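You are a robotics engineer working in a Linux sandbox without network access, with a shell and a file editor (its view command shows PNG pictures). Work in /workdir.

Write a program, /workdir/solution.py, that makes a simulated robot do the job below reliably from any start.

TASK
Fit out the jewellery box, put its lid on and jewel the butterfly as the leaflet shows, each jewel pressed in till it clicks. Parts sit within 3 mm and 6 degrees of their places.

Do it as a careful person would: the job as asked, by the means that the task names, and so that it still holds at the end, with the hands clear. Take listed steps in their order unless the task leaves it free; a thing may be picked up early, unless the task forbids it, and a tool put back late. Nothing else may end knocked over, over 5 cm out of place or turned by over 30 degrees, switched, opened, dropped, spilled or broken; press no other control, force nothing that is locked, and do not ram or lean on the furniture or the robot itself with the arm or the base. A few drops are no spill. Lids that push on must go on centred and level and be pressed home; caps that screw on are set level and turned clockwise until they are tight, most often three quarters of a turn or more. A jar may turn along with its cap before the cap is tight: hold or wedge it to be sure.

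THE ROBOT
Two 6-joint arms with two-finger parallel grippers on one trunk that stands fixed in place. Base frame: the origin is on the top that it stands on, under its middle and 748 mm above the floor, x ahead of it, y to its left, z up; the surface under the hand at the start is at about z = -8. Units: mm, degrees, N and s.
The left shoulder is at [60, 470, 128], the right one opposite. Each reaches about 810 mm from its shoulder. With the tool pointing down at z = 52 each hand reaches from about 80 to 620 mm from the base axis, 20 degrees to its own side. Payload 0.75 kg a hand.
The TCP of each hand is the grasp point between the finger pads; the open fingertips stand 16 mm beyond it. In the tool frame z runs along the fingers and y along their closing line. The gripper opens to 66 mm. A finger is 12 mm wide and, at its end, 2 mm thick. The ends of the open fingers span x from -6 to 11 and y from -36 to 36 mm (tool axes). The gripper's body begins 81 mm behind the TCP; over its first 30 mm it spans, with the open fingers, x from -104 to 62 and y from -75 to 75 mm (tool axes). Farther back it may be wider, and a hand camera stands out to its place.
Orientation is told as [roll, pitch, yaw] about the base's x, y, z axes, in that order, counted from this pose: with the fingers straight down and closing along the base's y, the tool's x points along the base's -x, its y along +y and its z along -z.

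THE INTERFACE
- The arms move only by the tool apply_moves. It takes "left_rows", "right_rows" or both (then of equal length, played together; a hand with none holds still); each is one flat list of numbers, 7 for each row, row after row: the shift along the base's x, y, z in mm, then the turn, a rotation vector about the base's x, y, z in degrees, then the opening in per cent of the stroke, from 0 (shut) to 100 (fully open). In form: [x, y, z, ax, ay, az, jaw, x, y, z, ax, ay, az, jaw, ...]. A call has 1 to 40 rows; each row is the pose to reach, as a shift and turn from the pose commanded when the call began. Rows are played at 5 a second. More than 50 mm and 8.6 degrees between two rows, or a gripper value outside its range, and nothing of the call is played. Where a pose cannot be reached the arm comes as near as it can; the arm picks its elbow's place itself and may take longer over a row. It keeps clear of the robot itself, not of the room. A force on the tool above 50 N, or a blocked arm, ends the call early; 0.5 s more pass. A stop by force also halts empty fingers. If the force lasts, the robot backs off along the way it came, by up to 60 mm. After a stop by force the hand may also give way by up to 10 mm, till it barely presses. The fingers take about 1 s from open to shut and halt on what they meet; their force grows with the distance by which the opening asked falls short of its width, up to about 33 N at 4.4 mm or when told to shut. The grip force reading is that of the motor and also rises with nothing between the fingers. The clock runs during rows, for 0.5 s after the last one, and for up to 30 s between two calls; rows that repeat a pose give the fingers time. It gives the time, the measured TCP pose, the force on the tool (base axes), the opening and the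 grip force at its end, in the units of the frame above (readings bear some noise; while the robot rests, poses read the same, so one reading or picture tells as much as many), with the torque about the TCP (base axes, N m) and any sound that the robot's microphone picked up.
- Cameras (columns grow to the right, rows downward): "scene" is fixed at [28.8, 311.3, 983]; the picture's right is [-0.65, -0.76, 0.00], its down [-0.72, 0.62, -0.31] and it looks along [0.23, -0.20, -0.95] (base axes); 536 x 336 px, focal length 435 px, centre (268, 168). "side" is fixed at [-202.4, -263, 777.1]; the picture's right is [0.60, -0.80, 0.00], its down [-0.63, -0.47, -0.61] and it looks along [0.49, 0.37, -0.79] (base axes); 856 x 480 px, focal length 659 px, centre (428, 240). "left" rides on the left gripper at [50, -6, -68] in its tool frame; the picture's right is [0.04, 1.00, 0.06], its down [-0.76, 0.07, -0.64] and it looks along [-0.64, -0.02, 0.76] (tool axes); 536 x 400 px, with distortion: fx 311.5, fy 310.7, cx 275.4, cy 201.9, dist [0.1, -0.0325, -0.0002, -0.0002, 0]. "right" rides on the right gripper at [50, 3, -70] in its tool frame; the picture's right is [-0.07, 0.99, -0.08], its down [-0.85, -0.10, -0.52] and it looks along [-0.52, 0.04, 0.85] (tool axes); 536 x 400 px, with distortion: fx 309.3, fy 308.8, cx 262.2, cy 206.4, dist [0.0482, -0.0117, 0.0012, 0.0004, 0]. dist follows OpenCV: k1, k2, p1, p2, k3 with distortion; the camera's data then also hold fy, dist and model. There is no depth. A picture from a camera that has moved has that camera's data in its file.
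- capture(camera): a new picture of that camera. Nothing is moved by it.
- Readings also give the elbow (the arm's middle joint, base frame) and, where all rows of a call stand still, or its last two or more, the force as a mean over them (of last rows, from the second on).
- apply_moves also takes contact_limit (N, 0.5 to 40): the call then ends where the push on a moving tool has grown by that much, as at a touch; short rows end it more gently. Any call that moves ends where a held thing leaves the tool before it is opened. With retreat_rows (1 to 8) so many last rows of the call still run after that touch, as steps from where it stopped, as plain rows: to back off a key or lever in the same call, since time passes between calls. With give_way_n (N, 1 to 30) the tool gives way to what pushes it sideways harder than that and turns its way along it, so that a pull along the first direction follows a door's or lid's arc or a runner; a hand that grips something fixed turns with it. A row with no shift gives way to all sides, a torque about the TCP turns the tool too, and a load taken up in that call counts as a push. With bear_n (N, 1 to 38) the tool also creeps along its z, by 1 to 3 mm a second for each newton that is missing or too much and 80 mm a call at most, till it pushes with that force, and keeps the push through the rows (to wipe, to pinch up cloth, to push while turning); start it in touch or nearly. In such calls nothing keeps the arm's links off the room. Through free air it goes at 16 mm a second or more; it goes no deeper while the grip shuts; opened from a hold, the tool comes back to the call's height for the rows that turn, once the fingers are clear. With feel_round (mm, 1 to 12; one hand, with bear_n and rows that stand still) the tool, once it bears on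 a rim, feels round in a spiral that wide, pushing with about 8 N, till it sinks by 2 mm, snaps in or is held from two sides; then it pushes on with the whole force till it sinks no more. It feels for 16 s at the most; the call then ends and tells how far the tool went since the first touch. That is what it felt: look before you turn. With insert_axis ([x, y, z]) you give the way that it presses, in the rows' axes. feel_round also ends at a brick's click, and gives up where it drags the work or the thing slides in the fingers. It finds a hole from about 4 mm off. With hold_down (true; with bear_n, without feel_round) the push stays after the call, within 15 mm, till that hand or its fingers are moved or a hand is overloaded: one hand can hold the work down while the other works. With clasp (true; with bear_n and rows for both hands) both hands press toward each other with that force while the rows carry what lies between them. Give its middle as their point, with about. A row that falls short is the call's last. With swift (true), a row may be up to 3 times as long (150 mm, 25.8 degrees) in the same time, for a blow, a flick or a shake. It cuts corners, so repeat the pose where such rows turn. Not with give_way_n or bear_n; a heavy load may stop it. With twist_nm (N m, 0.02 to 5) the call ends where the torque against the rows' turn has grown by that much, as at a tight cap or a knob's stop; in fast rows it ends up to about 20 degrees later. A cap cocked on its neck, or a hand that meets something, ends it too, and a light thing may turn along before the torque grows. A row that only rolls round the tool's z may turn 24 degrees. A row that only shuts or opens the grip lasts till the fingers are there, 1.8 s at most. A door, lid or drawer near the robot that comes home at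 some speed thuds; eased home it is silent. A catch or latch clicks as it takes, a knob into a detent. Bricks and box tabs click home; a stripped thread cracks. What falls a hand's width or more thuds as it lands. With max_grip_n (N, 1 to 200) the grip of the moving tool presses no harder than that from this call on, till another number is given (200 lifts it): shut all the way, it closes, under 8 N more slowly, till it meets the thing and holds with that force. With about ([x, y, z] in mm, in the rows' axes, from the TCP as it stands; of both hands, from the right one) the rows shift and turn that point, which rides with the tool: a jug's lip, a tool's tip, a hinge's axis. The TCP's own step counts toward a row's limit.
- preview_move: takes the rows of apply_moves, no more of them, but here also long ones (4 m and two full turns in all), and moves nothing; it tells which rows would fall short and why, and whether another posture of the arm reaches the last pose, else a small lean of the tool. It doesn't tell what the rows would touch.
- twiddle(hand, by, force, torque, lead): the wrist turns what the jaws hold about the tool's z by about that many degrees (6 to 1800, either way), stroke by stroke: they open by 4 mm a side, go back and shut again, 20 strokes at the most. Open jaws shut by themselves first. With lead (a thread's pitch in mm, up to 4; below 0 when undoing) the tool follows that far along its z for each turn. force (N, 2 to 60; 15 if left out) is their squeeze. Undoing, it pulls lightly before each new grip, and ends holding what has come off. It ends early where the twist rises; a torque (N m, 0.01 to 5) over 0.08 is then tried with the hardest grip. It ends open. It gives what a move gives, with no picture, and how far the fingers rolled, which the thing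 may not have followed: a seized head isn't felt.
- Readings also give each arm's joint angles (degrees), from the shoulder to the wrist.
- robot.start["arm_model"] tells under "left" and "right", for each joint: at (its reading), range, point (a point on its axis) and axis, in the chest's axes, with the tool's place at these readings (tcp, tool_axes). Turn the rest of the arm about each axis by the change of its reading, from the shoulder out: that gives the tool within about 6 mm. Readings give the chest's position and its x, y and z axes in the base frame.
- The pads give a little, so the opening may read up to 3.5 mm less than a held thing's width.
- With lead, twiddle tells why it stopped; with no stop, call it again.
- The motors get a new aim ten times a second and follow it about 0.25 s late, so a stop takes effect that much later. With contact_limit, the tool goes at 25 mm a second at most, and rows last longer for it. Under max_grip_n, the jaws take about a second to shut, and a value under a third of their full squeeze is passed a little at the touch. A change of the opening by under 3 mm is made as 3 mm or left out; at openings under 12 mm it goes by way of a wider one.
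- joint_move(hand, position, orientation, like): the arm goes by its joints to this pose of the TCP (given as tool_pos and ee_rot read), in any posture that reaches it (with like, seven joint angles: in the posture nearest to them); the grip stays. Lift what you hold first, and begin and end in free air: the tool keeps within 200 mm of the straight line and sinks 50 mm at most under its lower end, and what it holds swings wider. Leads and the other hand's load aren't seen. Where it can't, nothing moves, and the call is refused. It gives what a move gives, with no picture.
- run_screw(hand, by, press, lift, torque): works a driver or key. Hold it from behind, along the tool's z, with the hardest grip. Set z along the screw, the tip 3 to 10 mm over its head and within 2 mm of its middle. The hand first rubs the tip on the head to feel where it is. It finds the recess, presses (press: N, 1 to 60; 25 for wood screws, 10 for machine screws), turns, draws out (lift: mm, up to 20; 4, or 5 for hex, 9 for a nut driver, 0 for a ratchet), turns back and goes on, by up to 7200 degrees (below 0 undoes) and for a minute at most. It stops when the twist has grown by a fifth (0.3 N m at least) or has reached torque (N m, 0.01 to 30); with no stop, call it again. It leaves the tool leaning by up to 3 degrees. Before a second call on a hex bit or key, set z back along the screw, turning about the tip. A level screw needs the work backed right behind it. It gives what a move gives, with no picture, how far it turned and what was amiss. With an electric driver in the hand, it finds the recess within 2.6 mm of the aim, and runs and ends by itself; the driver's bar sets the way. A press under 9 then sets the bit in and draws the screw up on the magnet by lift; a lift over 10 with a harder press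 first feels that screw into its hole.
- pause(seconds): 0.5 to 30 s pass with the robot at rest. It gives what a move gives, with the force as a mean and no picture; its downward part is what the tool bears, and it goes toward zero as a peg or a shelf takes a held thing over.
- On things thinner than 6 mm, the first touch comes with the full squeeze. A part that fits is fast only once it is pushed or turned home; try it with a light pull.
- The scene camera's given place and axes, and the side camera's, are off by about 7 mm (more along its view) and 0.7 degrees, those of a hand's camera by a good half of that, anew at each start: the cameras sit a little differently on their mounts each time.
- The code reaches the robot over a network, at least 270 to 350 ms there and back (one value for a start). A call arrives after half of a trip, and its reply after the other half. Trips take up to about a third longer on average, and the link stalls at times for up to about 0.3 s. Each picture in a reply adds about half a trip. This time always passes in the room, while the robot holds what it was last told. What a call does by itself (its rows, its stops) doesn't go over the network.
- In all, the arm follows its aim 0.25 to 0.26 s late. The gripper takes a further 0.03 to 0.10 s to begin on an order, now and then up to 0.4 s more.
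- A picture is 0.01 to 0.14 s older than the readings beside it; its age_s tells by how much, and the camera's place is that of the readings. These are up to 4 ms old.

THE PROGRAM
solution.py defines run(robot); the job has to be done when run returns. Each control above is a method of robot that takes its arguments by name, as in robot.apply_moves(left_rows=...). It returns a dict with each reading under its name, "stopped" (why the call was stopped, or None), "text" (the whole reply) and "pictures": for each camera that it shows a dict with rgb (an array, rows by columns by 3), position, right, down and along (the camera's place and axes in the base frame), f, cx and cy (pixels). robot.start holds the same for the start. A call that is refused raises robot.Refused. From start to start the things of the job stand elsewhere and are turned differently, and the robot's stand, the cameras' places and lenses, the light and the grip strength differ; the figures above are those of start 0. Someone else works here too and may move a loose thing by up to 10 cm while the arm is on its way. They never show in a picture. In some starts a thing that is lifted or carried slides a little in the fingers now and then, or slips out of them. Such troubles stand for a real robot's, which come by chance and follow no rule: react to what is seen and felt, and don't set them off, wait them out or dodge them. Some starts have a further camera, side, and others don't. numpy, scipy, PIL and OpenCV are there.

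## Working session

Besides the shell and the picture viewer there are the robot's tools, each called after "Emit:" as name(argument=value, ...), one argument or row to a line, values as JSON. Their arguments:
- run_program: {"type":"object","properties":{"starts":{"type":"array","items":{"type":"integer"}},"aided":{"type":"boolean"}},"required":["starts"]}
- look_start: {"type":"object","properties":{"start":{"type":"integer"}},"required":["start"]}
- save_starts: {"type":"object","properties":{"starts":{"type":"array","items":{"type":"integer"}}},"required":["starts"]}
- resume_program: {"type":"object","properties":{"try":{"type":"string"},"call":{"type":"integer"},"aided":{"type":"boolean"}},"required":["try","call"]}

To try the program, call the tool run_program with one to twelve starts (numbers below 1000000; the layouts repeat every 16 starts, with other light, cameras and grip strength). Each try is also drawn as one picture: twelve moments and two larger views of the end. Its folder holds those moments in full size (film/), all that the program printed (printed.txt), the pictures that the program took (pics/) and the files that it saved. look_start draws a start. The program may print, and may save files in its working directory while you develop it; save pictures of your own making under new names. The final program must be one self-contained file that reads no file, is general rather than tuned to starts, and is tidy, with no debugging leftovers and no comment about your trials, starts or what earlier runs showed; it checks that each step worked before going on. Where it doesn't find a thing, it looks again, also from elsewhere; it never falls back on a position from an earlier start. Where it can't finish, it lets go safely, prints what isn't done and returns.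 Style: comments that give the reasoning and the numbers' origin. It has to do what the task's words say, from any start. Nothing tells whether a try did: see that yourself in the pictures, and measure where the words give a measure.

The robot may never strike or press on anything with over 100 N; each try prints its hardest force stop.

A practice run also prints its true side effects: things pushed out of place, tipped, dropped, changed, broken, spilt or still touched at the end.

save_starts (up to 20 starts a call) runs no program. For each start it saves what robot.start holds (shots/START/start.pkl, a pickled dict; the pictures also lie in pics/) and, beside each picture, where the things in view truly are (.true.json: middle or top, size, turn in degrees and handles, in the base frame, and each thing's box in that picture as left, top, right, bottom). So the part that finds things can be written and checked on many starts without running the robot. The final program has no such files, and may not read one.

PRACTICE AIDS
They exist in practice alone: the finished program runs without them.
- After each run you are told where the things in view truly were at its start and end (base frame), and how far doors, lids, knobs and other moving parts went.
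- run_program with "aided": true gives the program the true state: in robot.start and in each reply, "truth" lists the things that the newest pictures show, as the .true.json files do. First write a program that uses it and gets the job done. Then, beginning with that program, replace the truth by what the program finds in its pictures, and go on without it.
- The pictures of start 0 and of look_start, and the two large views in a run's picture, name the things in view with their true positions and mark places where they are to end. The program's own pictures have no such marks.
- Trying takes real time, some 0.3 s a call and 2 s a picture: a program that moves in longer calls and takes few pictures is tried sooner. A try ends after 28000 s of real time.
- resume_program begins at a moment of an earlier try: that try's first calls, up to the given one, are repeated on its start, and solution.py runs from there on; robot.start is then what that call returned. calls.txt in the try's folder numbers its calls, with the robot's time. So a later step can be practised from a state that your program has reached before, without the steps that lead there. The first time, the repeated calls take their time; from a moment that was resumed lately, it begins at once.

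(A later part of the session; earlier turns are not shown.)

View /workdir/v/a.png

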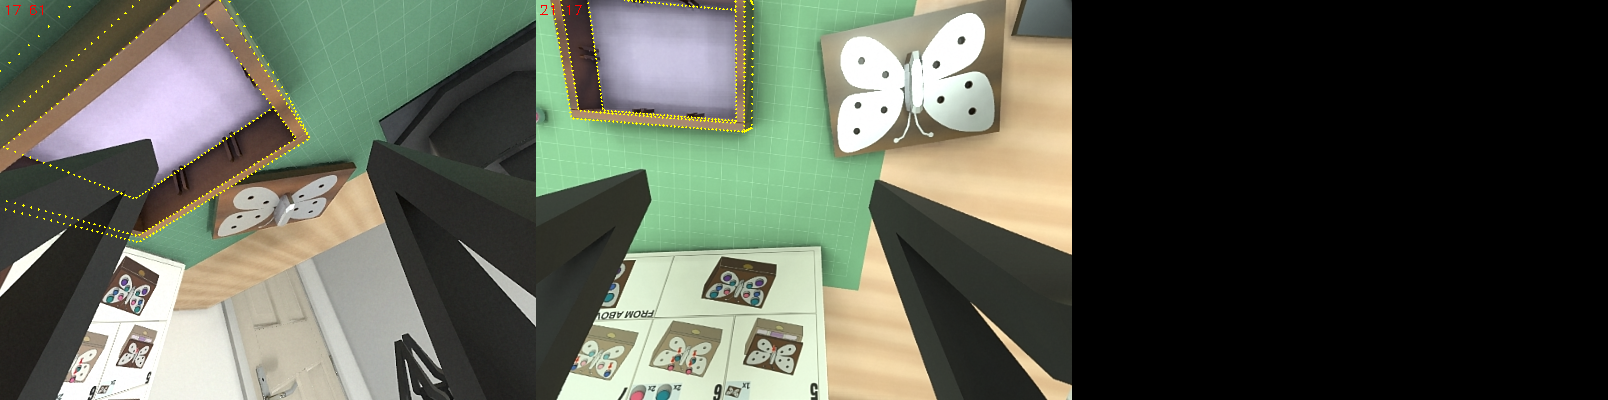

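```bash
cd /workdir && ls && wc -l src/*.py && cat build.py
```

```text
an1.py
an2.py
base0.py
box0.pkl
box0.py
build.py
cal0.pkl
cal0.py
cal1.py
cal2.py
cal3.py
dev_log.py
du.py
fing0.py
fr0.py
fr1.py
kin0.py
lid0.pkl
lid0.py
lidtex.npy
mkres.py
mont.py
mounts.pkl
pics
res.py
runs
shots
sol.py
solution.py
src
start0
t_scan.py
truth.py
v
wing0.py
x1.py
x2.py
x3.py
x4.py
x5.py
x_cal.py
x_help.py
   89 src/10_geometry.py
  210 src/20_arm.py
  230 src/30_view.py
   80 src/40_shapes.py
  215 src/50_bench.py
  824 total
import glob,sys
src='\n'.join(open(f).read().rstrip('\n')+'\n' for f in sorted(glob.glob('src/*.py')))
open('sol.py','w').write(src)
extra=''.join('\n\n'+open(f).read() for f in sys.argv[1:])
open('solution.py','w').write(src+extra)
```

```bash
cd /workdir && cat src/10_geometry.py src/20_arm.py
```

```text
import itertools

import cv2
import numpy as np
from scipy.interpolate import CubicSpline
from scipy.optimize import least_squares
from scipy.spatial.transform import Rotation

# ---------------------------------------------------------------------------------------------
# Geometry. Lengths are in mm and angles in degrees; a pose is a 4 x 4 matrix.
# ---------------------------------------------------------------------------------------------

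X, Y, Z = np.eye(3)


def unit(v):
    v = np.asarray(v, float)
    return v / np.maximum(np.linalg.norm(v, axis=-1, keepdims=True), 1e-9)


def norm(v):
    return np.linalg.norm(v, axis=-1)


def wrap(angle, period=360.0):
    return (angle + period / 2) % period - period / 2


def rot_y(angle):
    c, s = np.cos(np.radians(angle)), np.sin(np.radians(angle))
    return np.array([[c, 0, s], [0, 1, 0], [-s, 0, c]])


def rot_z(angle):
    c, s = np.cos(np.radians(angle)), np.sin(np.radians(angle))
    return np.array([[c, -s, 0], [s, c, 0], [0, 0, 1]])


def rot(vector):
    return cv2.Rodrigues(np.radians(np.asarray(vector, float)))[0]


def rot_vector(R):
    return Rotation.from_matrix(R).as_rotvec(degrees=True)


def pose(position=(0, 0, 0), R=np.eye(3)):
    T = np.eye(4)
    T[:3, :3], T[:3, 3] = R, position
    return T


def inverse(T):
    return pose(-T[:3, :3].T @ T[:3, 3], T[:3, :3].T)


def apply(T, points):
    return np.asarray(points, float) @ T[:3, :3].T + T[:3, 3]


def shifted(T, shift):
    return pose(T[:3, 3] + shift, T[:3, :3])


def twist_pose(twist):
    """The pose for a shift and a rotation vector, six numbers."""
    return pose(twist[:3], rot(twist[3:]))


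def pose_twist(T):
    return np.r_[T[:3, 3], rot_vector(T[:3, :3])]


def heading(vector):
    return np.degrees(np.arctan2(vector[1], vector[0]))


def angle_between(a, b):
    return np.degrees(np.arccos(np.clip(unit(a) @ unit(b), -1, 1)))


def grid(xs, ys, zs=(0,)):
    return np.array(list(itertools.product(xs, ys, zs)), float)


def ring(radius, count, z=0.0):
    a = np.arange(count) * 2 * np.pi / count
    return np.c_[radius * np.cos(a), radius * np.sin(a), np.full(count, z)]


# ---------------------------------------------------------------------------------------------
# The arms.
# ---------------------------------------------------------------------------------------------

class Trouble(Exception):
    """A step went wrong. Whoever catches this looks again and starts the step afresh."""


FINGERS_DOWN = np.diag([-1.0, 1.0, -1.0])
STROKE = 66.0
JOINTS = [0, 1, 3, 4, 5, 6]              # the third of the seven joint readings is a dummy
ELBOW_BEND = 11.23                       # the upper arm leans forward by this at zero (from arm_model)
# From stepping each joint to and fro: its stiffness in N m per degree, and how far friction holds it off its
# command when it bears no load. The arm sags as if this weight (N) hung on its fingertips.
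STIFFNESS = np.array([1.5, 3.2, 3.8, 1.5, 1.5, 0.2])
PLAY = np.array([0.15, 0.1, 0.15, 0.15, 0.27, 0.15])
WEIGHT = 7.0
TIP = np.array([2.0, 0.0, 16.0])         # between the very ends of the fingers (tool frame)


class Arm:
    """One arm: its kinematics, its errors, and moves that make up for its friction."""

    def __init__(self, robot, name):
        self.robot, self.name = robot, name
        model = robot.start["arm_model"][name]
        points = np.array(model["point"])
        self.side = np.sign(model["axis"][0][2])                 # the left arm is the mirror image
        self.shoulder = points[1] + robot.start["chest position"]
        self.upper, self.fore = norm(points[3] - points[1]), norm(points[5] - points[3])
        self.hand = norm(model["tcp"] - points[5])
        self.limits = np.array(model["range"])[JOINTS]
        self.errors = np.zeros(15)       # zero errors of the joints, shift of the base, twist of the hand
        self.learnt = np.zeros((2, 6))   # further lag of each joint going up and going down
        self.opening = STROKE
        self.sounds = ""
        self.read(robot.start)
        self.aim, self.aim_known = self.command(self.q, 0), False
        self.mount = inverse(self.chain(self.q)[0]) @ View(robot.start["pictures"][name]).pose

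    def chain(self, q):
        """The tool's pose as the motors tell it, with a point on each joint's axis and that axis."""
        waist = rot_z(self.side * q[0])
        elbow = self.shoulder + (waist @ rot_y(q[1] + ELBOW_BEND))[:, 2] * self.upper
        fore = waist @ rot_y(q[1] + q[2]) @ rot_z(self.side * q[3])
        wrist = elbow + fore[:, 2] * self.fore
        tool = fore @ rot_y(q[4]) @ rot_z(self.side * q[5])
        axes = [self.side * Z, waist[:, 1], waist[:, 1], self.side * fore[:, 2], fore[:, 1], self.side * tool[:, 2]]
        return pose(wrist + tool[:, 2] * self.hand, tool), [self.shoulder] * 2 + [elbow] + [wrist] * 3, axes

    def unchain(self, T):
        """The joints for such a pose, elbow up and wrist bent down. Out of reach, the arm is straight."""
        wrist = T[:3, 3] - T[:3, 2] * self.hand - self.shoulder
        cosine = np.clip((wrist @ wrist - self.upper ** 2 - self.fore ** 2) / (2 * self.upper * self.fore), -1, 1)
        bend = np.arccos(cosine)
        lean = np.arctan2(norm(wrist[:2]), wrist[2]) - np.arctan2(self.fore * np.sin(bend),
                                                                 self.upper + self.fore * cosine)
        M = (rot_z(heading(wrist)) @ rot_y(np.degrees(lean + bend))).T @ T[:3, :3]
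        return np.array([self.side * heading(wrist), np.degrees(lean) - ELBOW_BEND, np.degrees(bend) + ELBOW_BEND,
                         self.side * heading(M[:, 2]), angle_between(M[:, 2], Z),
                         self.side * heading((-M[2, 0], M[2, 1]))])

    def tool(self, q=None, errors=None):
        """Where the fingers truly are at these joint readings."""
        errors = self.errors if errors is None else errors
        T = self.chain((self.q if q is None else q) + errors[:6])[0]
        return shifted(T, errors[6:9]) @ twist_pose(errors[9:])

    def joints_for(self, T):
        return self.unchain(shifted(T @ inverse(twist_pose(self.errors[9:])), -self.errors[6:9])) - self.errors[:6]

    def margin(self, T):
        """By how many degrees this pose is clear of the joints' limits; below zero it is out of reach."""
        q = self.joints_for(T)
        own_base = (norm((T[:3, 3] - self.shoulder)[:2]) - 170) / 3
        # A nearly straight elbow or wrist makes small moves of the tool into large ones of the joints.
        return min((q - self.limits[:, 0]).min() - 2, (self.limits[:, 1] - q).min() - 2,
                   q[2] - ELBOW_BEND - 22, q[4] - 20, own_base)

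    def read(self, reply):
        turn = Rotation.from_euler("xyz", reply[self.name + "_ee_rot"], degrees=True).as_matrix()
        self.q = self.unchain(pose(reply[self.name + "_tool_pos"], turn @ FINGERS_DOWN))
        self.gap = reply[self.name + "_finger_gap"]
        self.reply = reply

    def rehome(self, T):
        """Go to a pose in free air by an absolute command, so that the commanded pose is known."""
        self.aim = self.command(self.joints_for(T), 0)
        T = self.chain(self.aim)[0]
        turn = Rotation.from_matrix(T[:3, :3] @ FINGERS_DOWN).as_euler("xyz", degrees=True)
        self.read(self.robot.joint_move(hand=self.name, position=T[:3, 3].tolist(), orientation=turn.tolist(),
                                        like=np.insert(self.aim, 2, 0).tolist()))
        self.aim_known = True

    def play(self, aims, **options):
        """Command these joint angles one after the other, a row each (more where a step is too long)."""
        steps, last = [], self.aim
        for aim in aims:
            twist = pose_twist(inverse(self.chain(last)[0]) @ self.chain(aim)[0])
            count = int(max(norm(twist[:3]) / 46, norm(twist[3:]) / 8.2)) + 1
            steps += list(np.linspace(last, aim, count + 1)[1:])
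            last = aim
        for first in range(0, len(steps), 40):
            start, rows = self.chain(self.aim)[0], []
            for aim in steps[first:first + 40]:
                T = self.chain(aim)[0]
                rows += [*(T - start)[:3, 3], *rot_vector(T[:3, :3] @ start[:3, :3].T), 100 * self.opening / STROKE]
            reply = self.robot.apply_moves(**{self.name + "_rows": [float(v) for v in rows]}, **options)
            self.read(reply)
            self.aim = aim
            self.sounds += reply["text"]
            if reply["stopped"] or "out of reach" in reply["text"]:
                self.aim, self.aim_known = self.q, False
                raise Trouble(f"the {self.name} arm fell short: {reply['stopped'] or 'out of reach'}")

    def command(self, q, way):
        """What to command for the joints to come to these angles, each going its way (+1, -1, or 0 if unknown)."""
        sag = self.yielding(-WEIGHT * Z, q)
        return q - sag + way * (PLAY + 0.6 * np.abs(sag)) - np.abs(way) * np.where(way > 0, *self.learnt)

    def follow(self, path, learn=True):
        """Lead the joints along a path. In free air, what each then falls short by is made up for next time."""
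        anchor, way, aims = self.q, np.zeros(6), [self.aim]
        for q in path:
            going = (np.abs(q - anchor) > 0.1) | ((q - anchor) * way > 0)
            way, anchor = np.where(going, np.sign(q - anchor), way), np.where(going, q, anchor)
            aims.append(np.where(going, self.command(q, way), aims[-1]))
        self.play(aims[1:] + aims[-1:])
        if learn:
            self.learnt += 0.35 * np.clip(self.q - path[-1], -0.4, 0.4) * [way > 0, way < 0]
            self.learnt = self.learnt.clip(-0.6, 0.6)

    def swing(self, *poses):
        """A long move through free air, slowing toward its end: on straight lines, turning as the joints can."""
        path = [self.q]
        for T in poses:
            first, last = path[-1], self.joints_for(T)
            start = self.tool(first)[:3, 3]
            count = round(max(norm(T[:3, 3] - start) / 38, norm(last - first) / 9) + 0.45)
            for share in np.arange(1, count + 1) / count:
                q = first + (last - first) * share
                straight = pose(start + (T[:3, 3] - start) * share, self.tool(q)[:3, :3])
                path.append(self.joints_for(straight) if self.margin(straight) > 0 else q)
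        if len(path) > 1:
            self.follow(path[1:-1] + [0.25 * path[-2] + 0.75 * path[-1], path[-1]])

    def glide(self, T, step=12.0, learn=True):
        """A straight move of up to so many mm a row. It ends slowly, since the joints overshoot a quick stop."""
        start = self.tool()
        twist = pose_twist(inverse(start) @ T)
        length, left = max(norm(twist[:3]), 2 * norm(twist[3:]), 0.1), [0.0]
        while left[-1] < length:
            left.append(left[-1] + min(step, 1.4 + 0.3 * left[-1]))
        self.follow([self.joints_for(start @ twist_pose(twist * (1 - rest / length))) for rest in left[-2::-1]], learn)

    def settle(self, T, within=0.7):
        """Get onto a pose. Tiny steps only make the joints stick and slip, so each try is a new, steady run-up."""
        goal = self.joints_for(T)
        for _ in range(6):
            miss = apply(T, TIP) - apply(self.tool(), TIP)
            twisted = abs(pose_twist(inverse(self.tool()) @ T)[5]) > 0.7 * within
            if norm(miss * (1, 1, 0.4)) < within and not twisted:
                return
            aside = abs(np.cross(unit(T[:3, 3] - self.shoulder), miss)[2]) > 0.6 * within
            run_up = self.joints_for(shifted(T, Z * 7)) - goal + np.array([0.8, 0, 0, -1.4, 0, 0]) * aside
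            run_up[5] += 1.4 * (aside or twisted)
            self.follow([goal + run_up * share for share in (0.6, 1, 1, 0.8, 0.6, 0.4, 0.2, 0)])

    def jaws(self, opening, **options):
        self.opening = min(opening, STROKE)
        self.play([self.aim] * 2, **options)

    def yielding(self, force, q):
        """How far the joints give way to a force on the fingertips."""
        T, points, axes = self.chain(q + self.errors[:6])
        return np.cross(axes, apply(T, TIP) - points) @ force / 1000 / STIFFNESS

    def look(self):
        view = View(self.robot.capture(camera=self.name)["pictures"][self.name])
        view.arm, view.q, view.gap = self, self.q, self.gap
        self.register(view)
        return view

    def register(self, view):
        """Give a picture of this hand its true pose, and blank the fingers out."""
        view.pose = self.tool(view.q) @ self.mount
        view.free[:] = 1
        # Behind the outline a finger swells into its carriage, which fills the picture's corner.
        outline = np.vstack([(24, 90, -38), (22, 40, -38), FINGER, (-32, 8, -64), (-32, 150, -64)]) + Y * view.gap / 2
        for points in (outline, outline * MIRROR_Y):
            chain = line_edges(points, spacing=1.0, closed=True)[0]
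            pixels = view.pixels(apply(inverse(self.mount), chain)).round().astype(np.int32)
            cv2.fillPoly(view.free, [pixels], 0)
            cv2.polylines(view.free, [pixels], True, 0, 5)

    def fit_mount(self, views):
        """Find the camera's true place on the hand from the fingers' outline; it errs most along its view."""
        targets = [(view, lambda eye, gap=view.gap: finger_edges(gap),
                    lambda twist: inverse(self.mount @ twist_pose(twist))) for view in views]
        for view in views:
            view.free[:] = 1
        spread = np.diag([3, 3, 6, 0.3, 0.3, 0.3]) ** 2
        best = max((fit_edges(targets, spread, (32, 16, 8, 4, 2), np.r_[start, 0, 0, 0])
                    for start in grid((-3, 3), (0,), (-10, 0, 10))), key=lambda fit: fit.found)
        if best.share < 0.6:
            raise Trouble(f"the {self.name} camera does not see its fingers")
        self.mount = self.mount @ twist_pose(best.values)
        for view in views:
            self.register(view)
```

```bash
cd /workdir && cat src/30_view.py src/40_shapes.py
```

```text
# ---------------------------------------------------------------------------------------------
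# Pictures, and fitting the edges of a known shape to them.
# ---------------------------------------------------------------------------------------------

# Kinds of edge, and the mix of red, green and blue that shows each.
ANY, BRIGHTER, REDDER, BLUER = range(4)
CONTRASTS = np.array([[0, 0, 0], [0.33, 0.33, 0.33], [0.9, -0.7, 0], [-0.6, 0, 0.9]])


class View:
    """A picture with its lens, and the best guess of where the camera was."""

    def __init__(self, picture):
        self.rgb = np.asarray(picture["rgb"], np.float32)
        self.focal = np.array([picture["f"], picture.get("fy", picture["f"])])
        # The given centre counts from the picture's corner, OpenCV from the first pixel's middle.
        self.centre = np.array([picture["cx"], picture["cy"]]) - 0.5
        self.dist = np.array(picture.get("dist", np.zeros(5)), float)
        axes = np.array([picture["right"], picture["down"], picture["along"]]).T
        self.pose = pose(picture["position"], Rotation.from_matrix(axes).as_matrix())
        self.free = np.ones(self.rgb.shape[:2], np.uint8)      # 0 where the hand hides the room

    def pixels(self, points):
        """Where points of the camera's frame appear; those far out of sight land off the picture."""
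        depth = np.maximum(points[..., 2], 1.0)
        x, y = points[..., 0] / depth, points[..., 1] / depth
        k1, k2, p1, p2 = self.dist[:4]
        r2 = np.minimum(x * x + y * y, 2.0)
        bend = 1 + k1 * r2 + k2 * r2 * r2 + 2 * np.clip(p1 * y + p2 * x, -0.05, 0.05)
        return np.stack([x * bend + p2 * r2, y * bend + p1 * r2], -1) * self.focal + self.centre

    def project(self, points):
        return self.pixels(apply(inverse(self.pose), points))

    def rays(self, pixels):
        lens = np.array([[self.focal[0], 0, self.centre[0]], [0, self.focal[1], self.centre[1]], [0, 0, 1]])
        flat = cv2.undistortPoints(np.array(pixels, float).reshape(-1, 1, 2), lens, self.dist)[:, 0]
        return unit(np.c_[flat, np.ones(len(flat))] @ self.pose[:3, :3].T)

    def on_plane(self, pixels, z):
        rays, eye = self.rays(pixels), self.pose[:3, 3]
        return eye + rays * ((z - eye[2]) / np.minimum(rays[:, 2:], -1e-3))

    def shows(self, pixels):
        return sample(self.free, pixels, cv2.INTER_NEAREST) > 0


def sample(image, pixels, how=cv2.INTER_LINEAR):
    """The image's values at an array of pixel positions; 0 outside it."""
    where = np.asarray(pixels, np.float32)
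    shape = where.shape[:-1] + image.shape[2:]
    if where.size == 0:
        return np.zeros(shape, image.dtype)
    where = np.clip(where, -99, 9999).reshape(len(where) if where.ndim > 2 else 1, -1, 2)
    return cv2.remap(image, where, None, how).reshape(shape)


def edge_candidates(view, pixels, normals, signs, reach):
    """The steps in colour along each normal: (offsets in pixels, strengths from 0 to 1).

    A sign tells what has to rise along the normal (or, with a minus, to fall).
    """
    offsets = np.arange(-reach - 1.5, reach + 1.6, 0.5)
    line = pixels[:, None] + offsets[:, None] * normals[:, None]
    beside = normals[:, None, ::-1] * [1, -1]
    profile = sum(sample(view.rgb, line + k * beside, cv2.INTER_CUBIC) for k in (-1, 0, 1)) / 3
    step = profile[:, 3:] - profile[:, :-3]
    # Dark wood shows only faint steps, so they are measured against the brightness there.
    step /= np.sqrt(cv2.blur(profile.mean(2), (15, 1))[:, 1:-2, None].clip(0) + 20)
    size = np.einsum("nkc,nc->nk", step, CONTRASTS[np.abs(signs)] * np.sign(signs)[:, None])
    size = np.where(signs[:, None] == ANY, norm(step) / np.sqrt(3), size)
    seen = view.shows(line)
    before, here, after = size[:, :-2], size[:, 1:-1], size[:, 2:]
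    peak = (here > before) & (here >= after) & (here > 0.25) & seen[:, :-5] & seen[:, 5:]
    fine = 0.25 * (before - after) / np.minimum(before - 2 * here + after, -1e-6)
    strength = np.where(peak, here ** 2 / (here ** 2 + 1.0), 0)
    best = np.argsort(-strength, axis=1)[:, :5]
    return (np.take_along_axis(offsets[2:-3] + 0.25 + fine * peak, best, 1),
            np.take_along_axis(strength, best, 1))


class Fit:
    """What fit_edges found: the values, how well the pictures fix them, and the share of edges seen."""

    def __init__(self, values, information, found, sought):
        self.values, self.information, self.found = values, information, found
        self.share = found / max(sought, 1)


def fit_edges(targets, covariance, reaches, start=None):
    """Adjust some values till the edges of shapes fall on steps in the pictures.

    A target is (view, edges, place): place(values) is the shape's pose in the camera's frame, and
    edges(eye) gives the points, directions and signs of the edges that an eye at that point of the
    shape's frame sees. The values are expected near zero, with that covariance. Every point is drawn
    to all steps near it, softly; the reach (pixels) and the softness shrink from round to round.
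    """
    prior = np.linalg.inv(covariance)
    count = len(prior)
    values = np.zeros(count) if start is None else np.array(start, float)
    information, found, sought = np.zeros_like(prior), 0, 0
    for reach in reaches:
        rows, offsets, strengths = [], [], []
        for view, edges, place in targets:
            T = place(values)
            points, directions, signs = edges(inverse(T)[:3, 3])
            pixels = view.pixels(apply(T, points))
            along = view.pixels(apply(T, points + 0.1 * directions)) - pixels
            normals = unit(along)[:, ::-1] * [1, -1]
            keep = view.shows(pixels - 2 * normals) & view.shows(pixels + 2 * normals)
            if keep.sum() < 3:
                continue
            points, pixels, normals = points[keep], pixels[keep], normals[keep]
            moves = [view.pixels(apply(place(values + 0.01 * e), points)) - pixels for e in np.eye(count)]
            rows.append(np.einsum("kni,ni->nk", np.array(moves), normals) / 0.01)
            offset, strength = edge_candidates(view, pixels, normals, signs[keep], reach)
            offsets.append(offset)
            strengths.append(strength)
        if not rows:
            return Fit(values, np.zeros_like(prior), 0, 0)
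        rows, offsets, strengths = np.vstack(rows), np.vstack(offsets), np.vstack(strengths)
        change = np.zeros(count)
        for softness in np.geomspace(reach / 2, reach / 4, 8):
            miss = offsets - (rows @ change)[:, None]
            pull = strengths * np.exp(-0.5 * (miss / softness) ** 2)
            pull /= pull.sum(1, keepdims=True) + 0.3
            # Neighbouring points err together, so each counts as if it were a pixel or more off.
            pull /= max(softness, 1.0) ** 2
            information = rows.T @ (rows * pull.sum(1, keepdims=True))
            change = np.linalg.solve(information + prior, rows.T @ (pull * offsets).sum(1) - prior @ values)
        values = values + change
        hits = (np.abs(offsets - (rows @ change)[:, None]) < 1.0) & (strengths > 0.1)
        found, sought = hits.any(1).sum(), len(rows)
    return Fit(values, information, found, sought)


def line_edges(corners, sign=0, spacing=4.0, closed=False):
    """Edge points along a chain of corners. Sign 1: brighter on the left of the way, as it is seen."""
    corners = np.array(corners, float)
    points, directions = [], []
    for a, b in zip(corners, np.roll(corners, -1, 0) if closed else corners[1:]):
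        count = max(1, round(norm(b - a) / spacing))
        points += [a + (b - a) * (k + 0.5) / count for k in range(count)]
        directions += [unit(b - a)] * count
    return np.array(points), np.array(directions), np.full(len(points), sign)


def rectangle_edges(half_x, half_y, z, sign=0, spacing=4.0):
    corners = [(half_x, half_y, z), (-half_x, half_y, z), (-half_x, -half_y, z), (half_x, -half_y, z)]
    return line_edges(corners, sign, spacing, closed=True)


def circle_edges(centre, radius, count, sign=0):
    spokes = ring(1, count)
    return np.asarray(centre) + radius * spokes, np.cross(Z, spokes), np.full(count, sign)


def join(*edges):
    return tuple(np.concatenate(part) for part in zip(*edges))


def select(edges, keep):
    return tuple(part[keep] for part in edges)


def unhidden(edges, eye, blocks):
    """Those edge points that no block (lowest corner, highest corner) hides from the eye."""
    points = edges[0]
    ray = eye - points + 1e-9
    keep = np.ones(len(points), bool)
    for low, high in blocks:
        a, b = (np.add(low, 0.1) - points) / ray, (np.add(high, -0.1) - points) / ray
        keep &= np.minimum(a, b).max(1).clip(0) > np.maximum(a, b).min(1)
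    return select(edges, keep)


def top_down(view, middle, z, cell, count):
    """The picture as it lies on a level plane: count x count cells, indexed [x, y], and which are seen."""
    steps = (np.arange(count) - (count - 1) / 2) * cell
    x, y = np.meshgrid(middle[0] + steps, middle[1] + steps, indexing="ij")
    pixels = view.project(np.stack([x, y, np.full(x.shape, z)], -1))
    return sample(view.rgb, pixels), view.shows(pixels)


def scan(views, edges, middle, radius, yaws, cell, count=3):
    """The best few level poses of a shape around a point, by how well its level edges meet steps.

    Gives (score, pose) pairs. The shape's origin stays at the point's height.
    """
    points, directions, signs = select(edges, np.abs(edges[1][:, 2]) < 0.01)
    half, rim = int(radius / cell), int(norm(points[:, :2]).max() / cell) + 2
    size, width = 2 * (half + rim) + 1, 2 * half + 1
    fields = {}
    for z, kind in set(zip(points[:, 2], np.abs(signs))):
        field = 0
        for view in views:
            rgb, seen = top_down(view, middle, middle[2] + z, cell / 2, 2 * size)
            rgb = cv2.GaussianBlur(rgb, (0, 0), 0.8)
            slope = cv2.Sobel(rgb, -1, 0, 1, scale=0.25) + 1j * cv2.Sobel(rgb, -1, 1, 0, scale=0.25)
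            slope /= np.sqrt(rgb.mean(2, keepdims=True) + 20)
            # A step's direction as a complex number; squared where it may go either way.
            slope = (slope ** 2).mean(2) if kind == ANY else slope @ CONTRASTS[kind]
            field = field + slope / (np.abs(slope) + 0.7) * cv2.erode(seen.astype(np.uint8), np.ones((7, 7)))
        field = cv2.GaussianBlur(np.dstack([field.real, field.imag]).astype(np.float32), (0, 0), 1.2)
        fields[z, kind] = cv2.split(cv2.resize(field, (size, size), interpolation=cv2.INTER_AREA))
    scores = np.zeros((len(yaws), width, width), np.float32)
    for score, yaw in zip(scores, yaws):
        corners = (points @ rot_z(yaw).T / cell).round().astype(int) + rim
        inward = directions @ rot_z(yaw + 90).T @ [1, 1j, 0]
        weights = np.where(signs == ANY, inward ** 2, inward * np.sign(signs)).astype(np.complex64)
        for (i, j, _), z, sign, weight in zip(corners, points[:, 2], signs, weights):
            real, imaginary = fields[z, abs(sign)]
            score += weight.real * real[i:i + width, j:j + width] + weight.imag * imaginary[i:i + width, j:j + width]
    scores /= len(points) * len(views)
    found = []
    for _ in range(count):
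        k, i, j = np.unravel_index(scores.argmax(), scores.shape)
        found.append((scores[k, i, j], pose(np.add(middle, ((i - half) * cell, (j - half) * cell, 0)), rot_z(yaws[k]))))
        scores[max(k - 3, 0):k + 4, max(i - 3, 0):i + 4, max(j - 3, 0):j + 4] = -1
    return found


def fit_pose(views, edges, T, spread, reaches, starts=((0, 0, 0),)):
    """Refine a shape's pose. Spread: how far it may be off along and about its own axes."""
    targets = [(view, edges, lambda twist, seen=inverse(view.pose) @ T: seen @ twist_pose(twist)) for view in views]
    fit = max((fit_edges(targets, np.diag(np.square(spread)), reaches, np.r_[start, 0, 0, 0]) for start in starts),
              key=lambda fit: fit.found)
    fit.pose = T @ twist_pose(fit.values)
    return fit

# ---------------------------------------------------------------------------------------------
# The kit. Its sizes are measured from rectified hand-camera pictures of the parts.
# ---------------------------------------------------------------------------------------------

# Box: origin under its middle, x along it, the clasp toward -y. Pairs of ribs form 5 mm slots.
BOX_X, BOX_Y, BOX_TOP, WALL, FLOOR, SLOT_X = 90.0, 65.0, 50.0, 8.0, 9.0, 29.3
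INNER_X, INNER_Y = BOX_X - WALL, BOX_Y - WALL
BOX_BLOCKS = [((-BOX_X, -BOX_Y, 0), (BOX_X, -INNER_Y, BOX_TOP)), ((-BOX_X, INNER_Y, 0), (BOX_X, BOX_Y, BOX_TOP)),
              ((-BOX_X, -BOX_Y, 0), (-INNER_X, BOX_Y, BOX_TOP)), ((INNER_X, -BOX_Y, 0), (BOX_X, BOX_Y, BOX_TOP)),
              ((-BOX_X, -BOX_Y, 0), (BOX_X, BOX_Y, FLOOR))]

# Lid: origin in the middle of the wings' face, the head toward +y. The body is its handle.
LID_HOLES = np.array([(side * x, y, 0) for x, y in ((30, 20), (26, -16), (58, 10), (62, 38), (50, -34))
                      for side in (1, -1)], float)
HOLE_RADIUS = 3.85
LID_FACE = 16.5                          # over the surface that the lid lies on
HANDLE_BLOCK = ((-9, -36, 0), (9, 30, 23))
# A right wing: a point inside it, and the outline's distance from there at every 10 degrees.
WINGS = [((46, 26), [36.7, 38.3, 40.7, 44.0, 47.2, 45.6, 40.0, 35.3, 31.9, 29.5, 27.7, 26.5,
                     25.8, 25.5, 25.9, 26.9, 28.4, 30.4, 33.0, 36.0, 38.2, 41.5, 40.6, 35.8,
                     31.2, 28.9, 27.8, 27.6, 28.4, 30.1, 32.8, 35.0, 36.0, 35.7, 35.5, 35.9]),
         ((39, -27), [31.9, 30.7, 29.7, 28.1, 26.5, 24.8, 23.6, 23.1, 23.1, 23.7, 25.0, 27.2,
                      31.7, 36.1, 37.7, 33.4, 30.8, 29.4, 26.7, 24.5, 22.7, 21.7, 21.1, 21.2,
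                      21.7, 22.9, 24.5, 26.5, 29.0, 31.6, 34.6, 36.4, 36.4, 35.9, 35.1, 33.6])]

# Board on which the parts come: origin under its middle; it has loose holes for the jewels' pegs.
BOARD_X, BOARD_Y, BOARD_TOP = 102.0, 92.0, 11.0
BOARD_HOLES = grid((-84, -42, 0, 42, 84), (-72, -30), (BOARD_TOP,))

# Outline of the +y finger as its camera sees it (tool frame, jaws shut): back, tip, inner edge.
FINGER = np.array([(17.8, 25.5, -37.8), (7.0, 1.5, 16.1), (6.9, 0.1, 16.1), (-2.9, 0, 15.85), (-24.7, 6.1, -44.1)])
MIRROR_X, MIRROR_Y = np.array([-1, 1, 1]), np.array([1, -1, 1])


def with_mirror_image(edges, mirror):
    return join(edges, (edges[0] * mirror, -edges[1] * mirror, edges[2]))


def finger_edges(gap):
    return with_mirror_image(line_edges(FINGER + Y * gap / 2, -BRIGHTER, 1.5), MIRROR_Y)


def outer_rim_edges(eye, z):
    """The outer top edge of box or lid: against its own darker side where that shows, else the mat."""
    points, directions, _ = rectangle_edges(BOX_X, BOX_Y, z)
    side_shows = ((eye - points) * np.cross(directions, Z)).sum(1) > 0
    return points, directions, np.where(side_shows, BRIGHTER, REDDER)


def box_edges(eye):
    # The rim is rounded off, so its face looks 0.4 mm wider than the wall.
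    edges = [outer_rim_edges(eye, BOX_TOP), rectangle_edges(INNER_X - 0.4, INNER_Y - 0.4, BOX_TOP),
             rectangle_edges(INNER_X, INNER_Y, FLOOR, BRIGHTER), rectangle_edges(BOX_X, BOX_Y, 0, REDDER, 8)]
    edges += [line_edges([corner, corner + Z * BOX_TOP]) for corner in grid((-BOX_X, BOX_X), (-BOX_Y, BOX_Y))]
    return unhidden(join(*edges), eye, BOX_BLOCKS)


def wing_edges():
    edges = []
    for middle, radii in WINGS:
        outline = CubicSpline(np.arange(37) * 10, radii + radii[:1], bc_type="periodic")
        points = ring(1, 72) * outline(np.arange(72) * 5)[:, None] + (*middle, 0)
        directions = unit(np.roll(points, -1, 0) - np.roll(points, 1, 0))
        # Close to the body the wings run into each other and have no outline.
        keep = (points[:, 0] > 13) & ((np.abs(points[:, 1]) > 5) | (points[:, 0] > 44))
        edges.append(select((points, directions, np.full(72, BRIGHTER)), keep))
    return with_mirror_image(join(*edges), MIRROR_X)


BUTTERFLY = join(wing_edges(), *[circle_edges(hole, HOLE_RADIUS, 12, -BRIGHTER) for hole in LID_HOLES])


def lid_edges(eye):
    return unhidden(BUTTERFLY, eye, [HANDLE_BLOCK])


def board_edges(eye):
    return join(rectangle_edges(BOARD_X, BOARD_Y, BOARD_TOP),
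                *[circle_edges(hole, HOLE_RADIUS, 12, -BRIGHTER) for hole in BOARD_HOLES])
```

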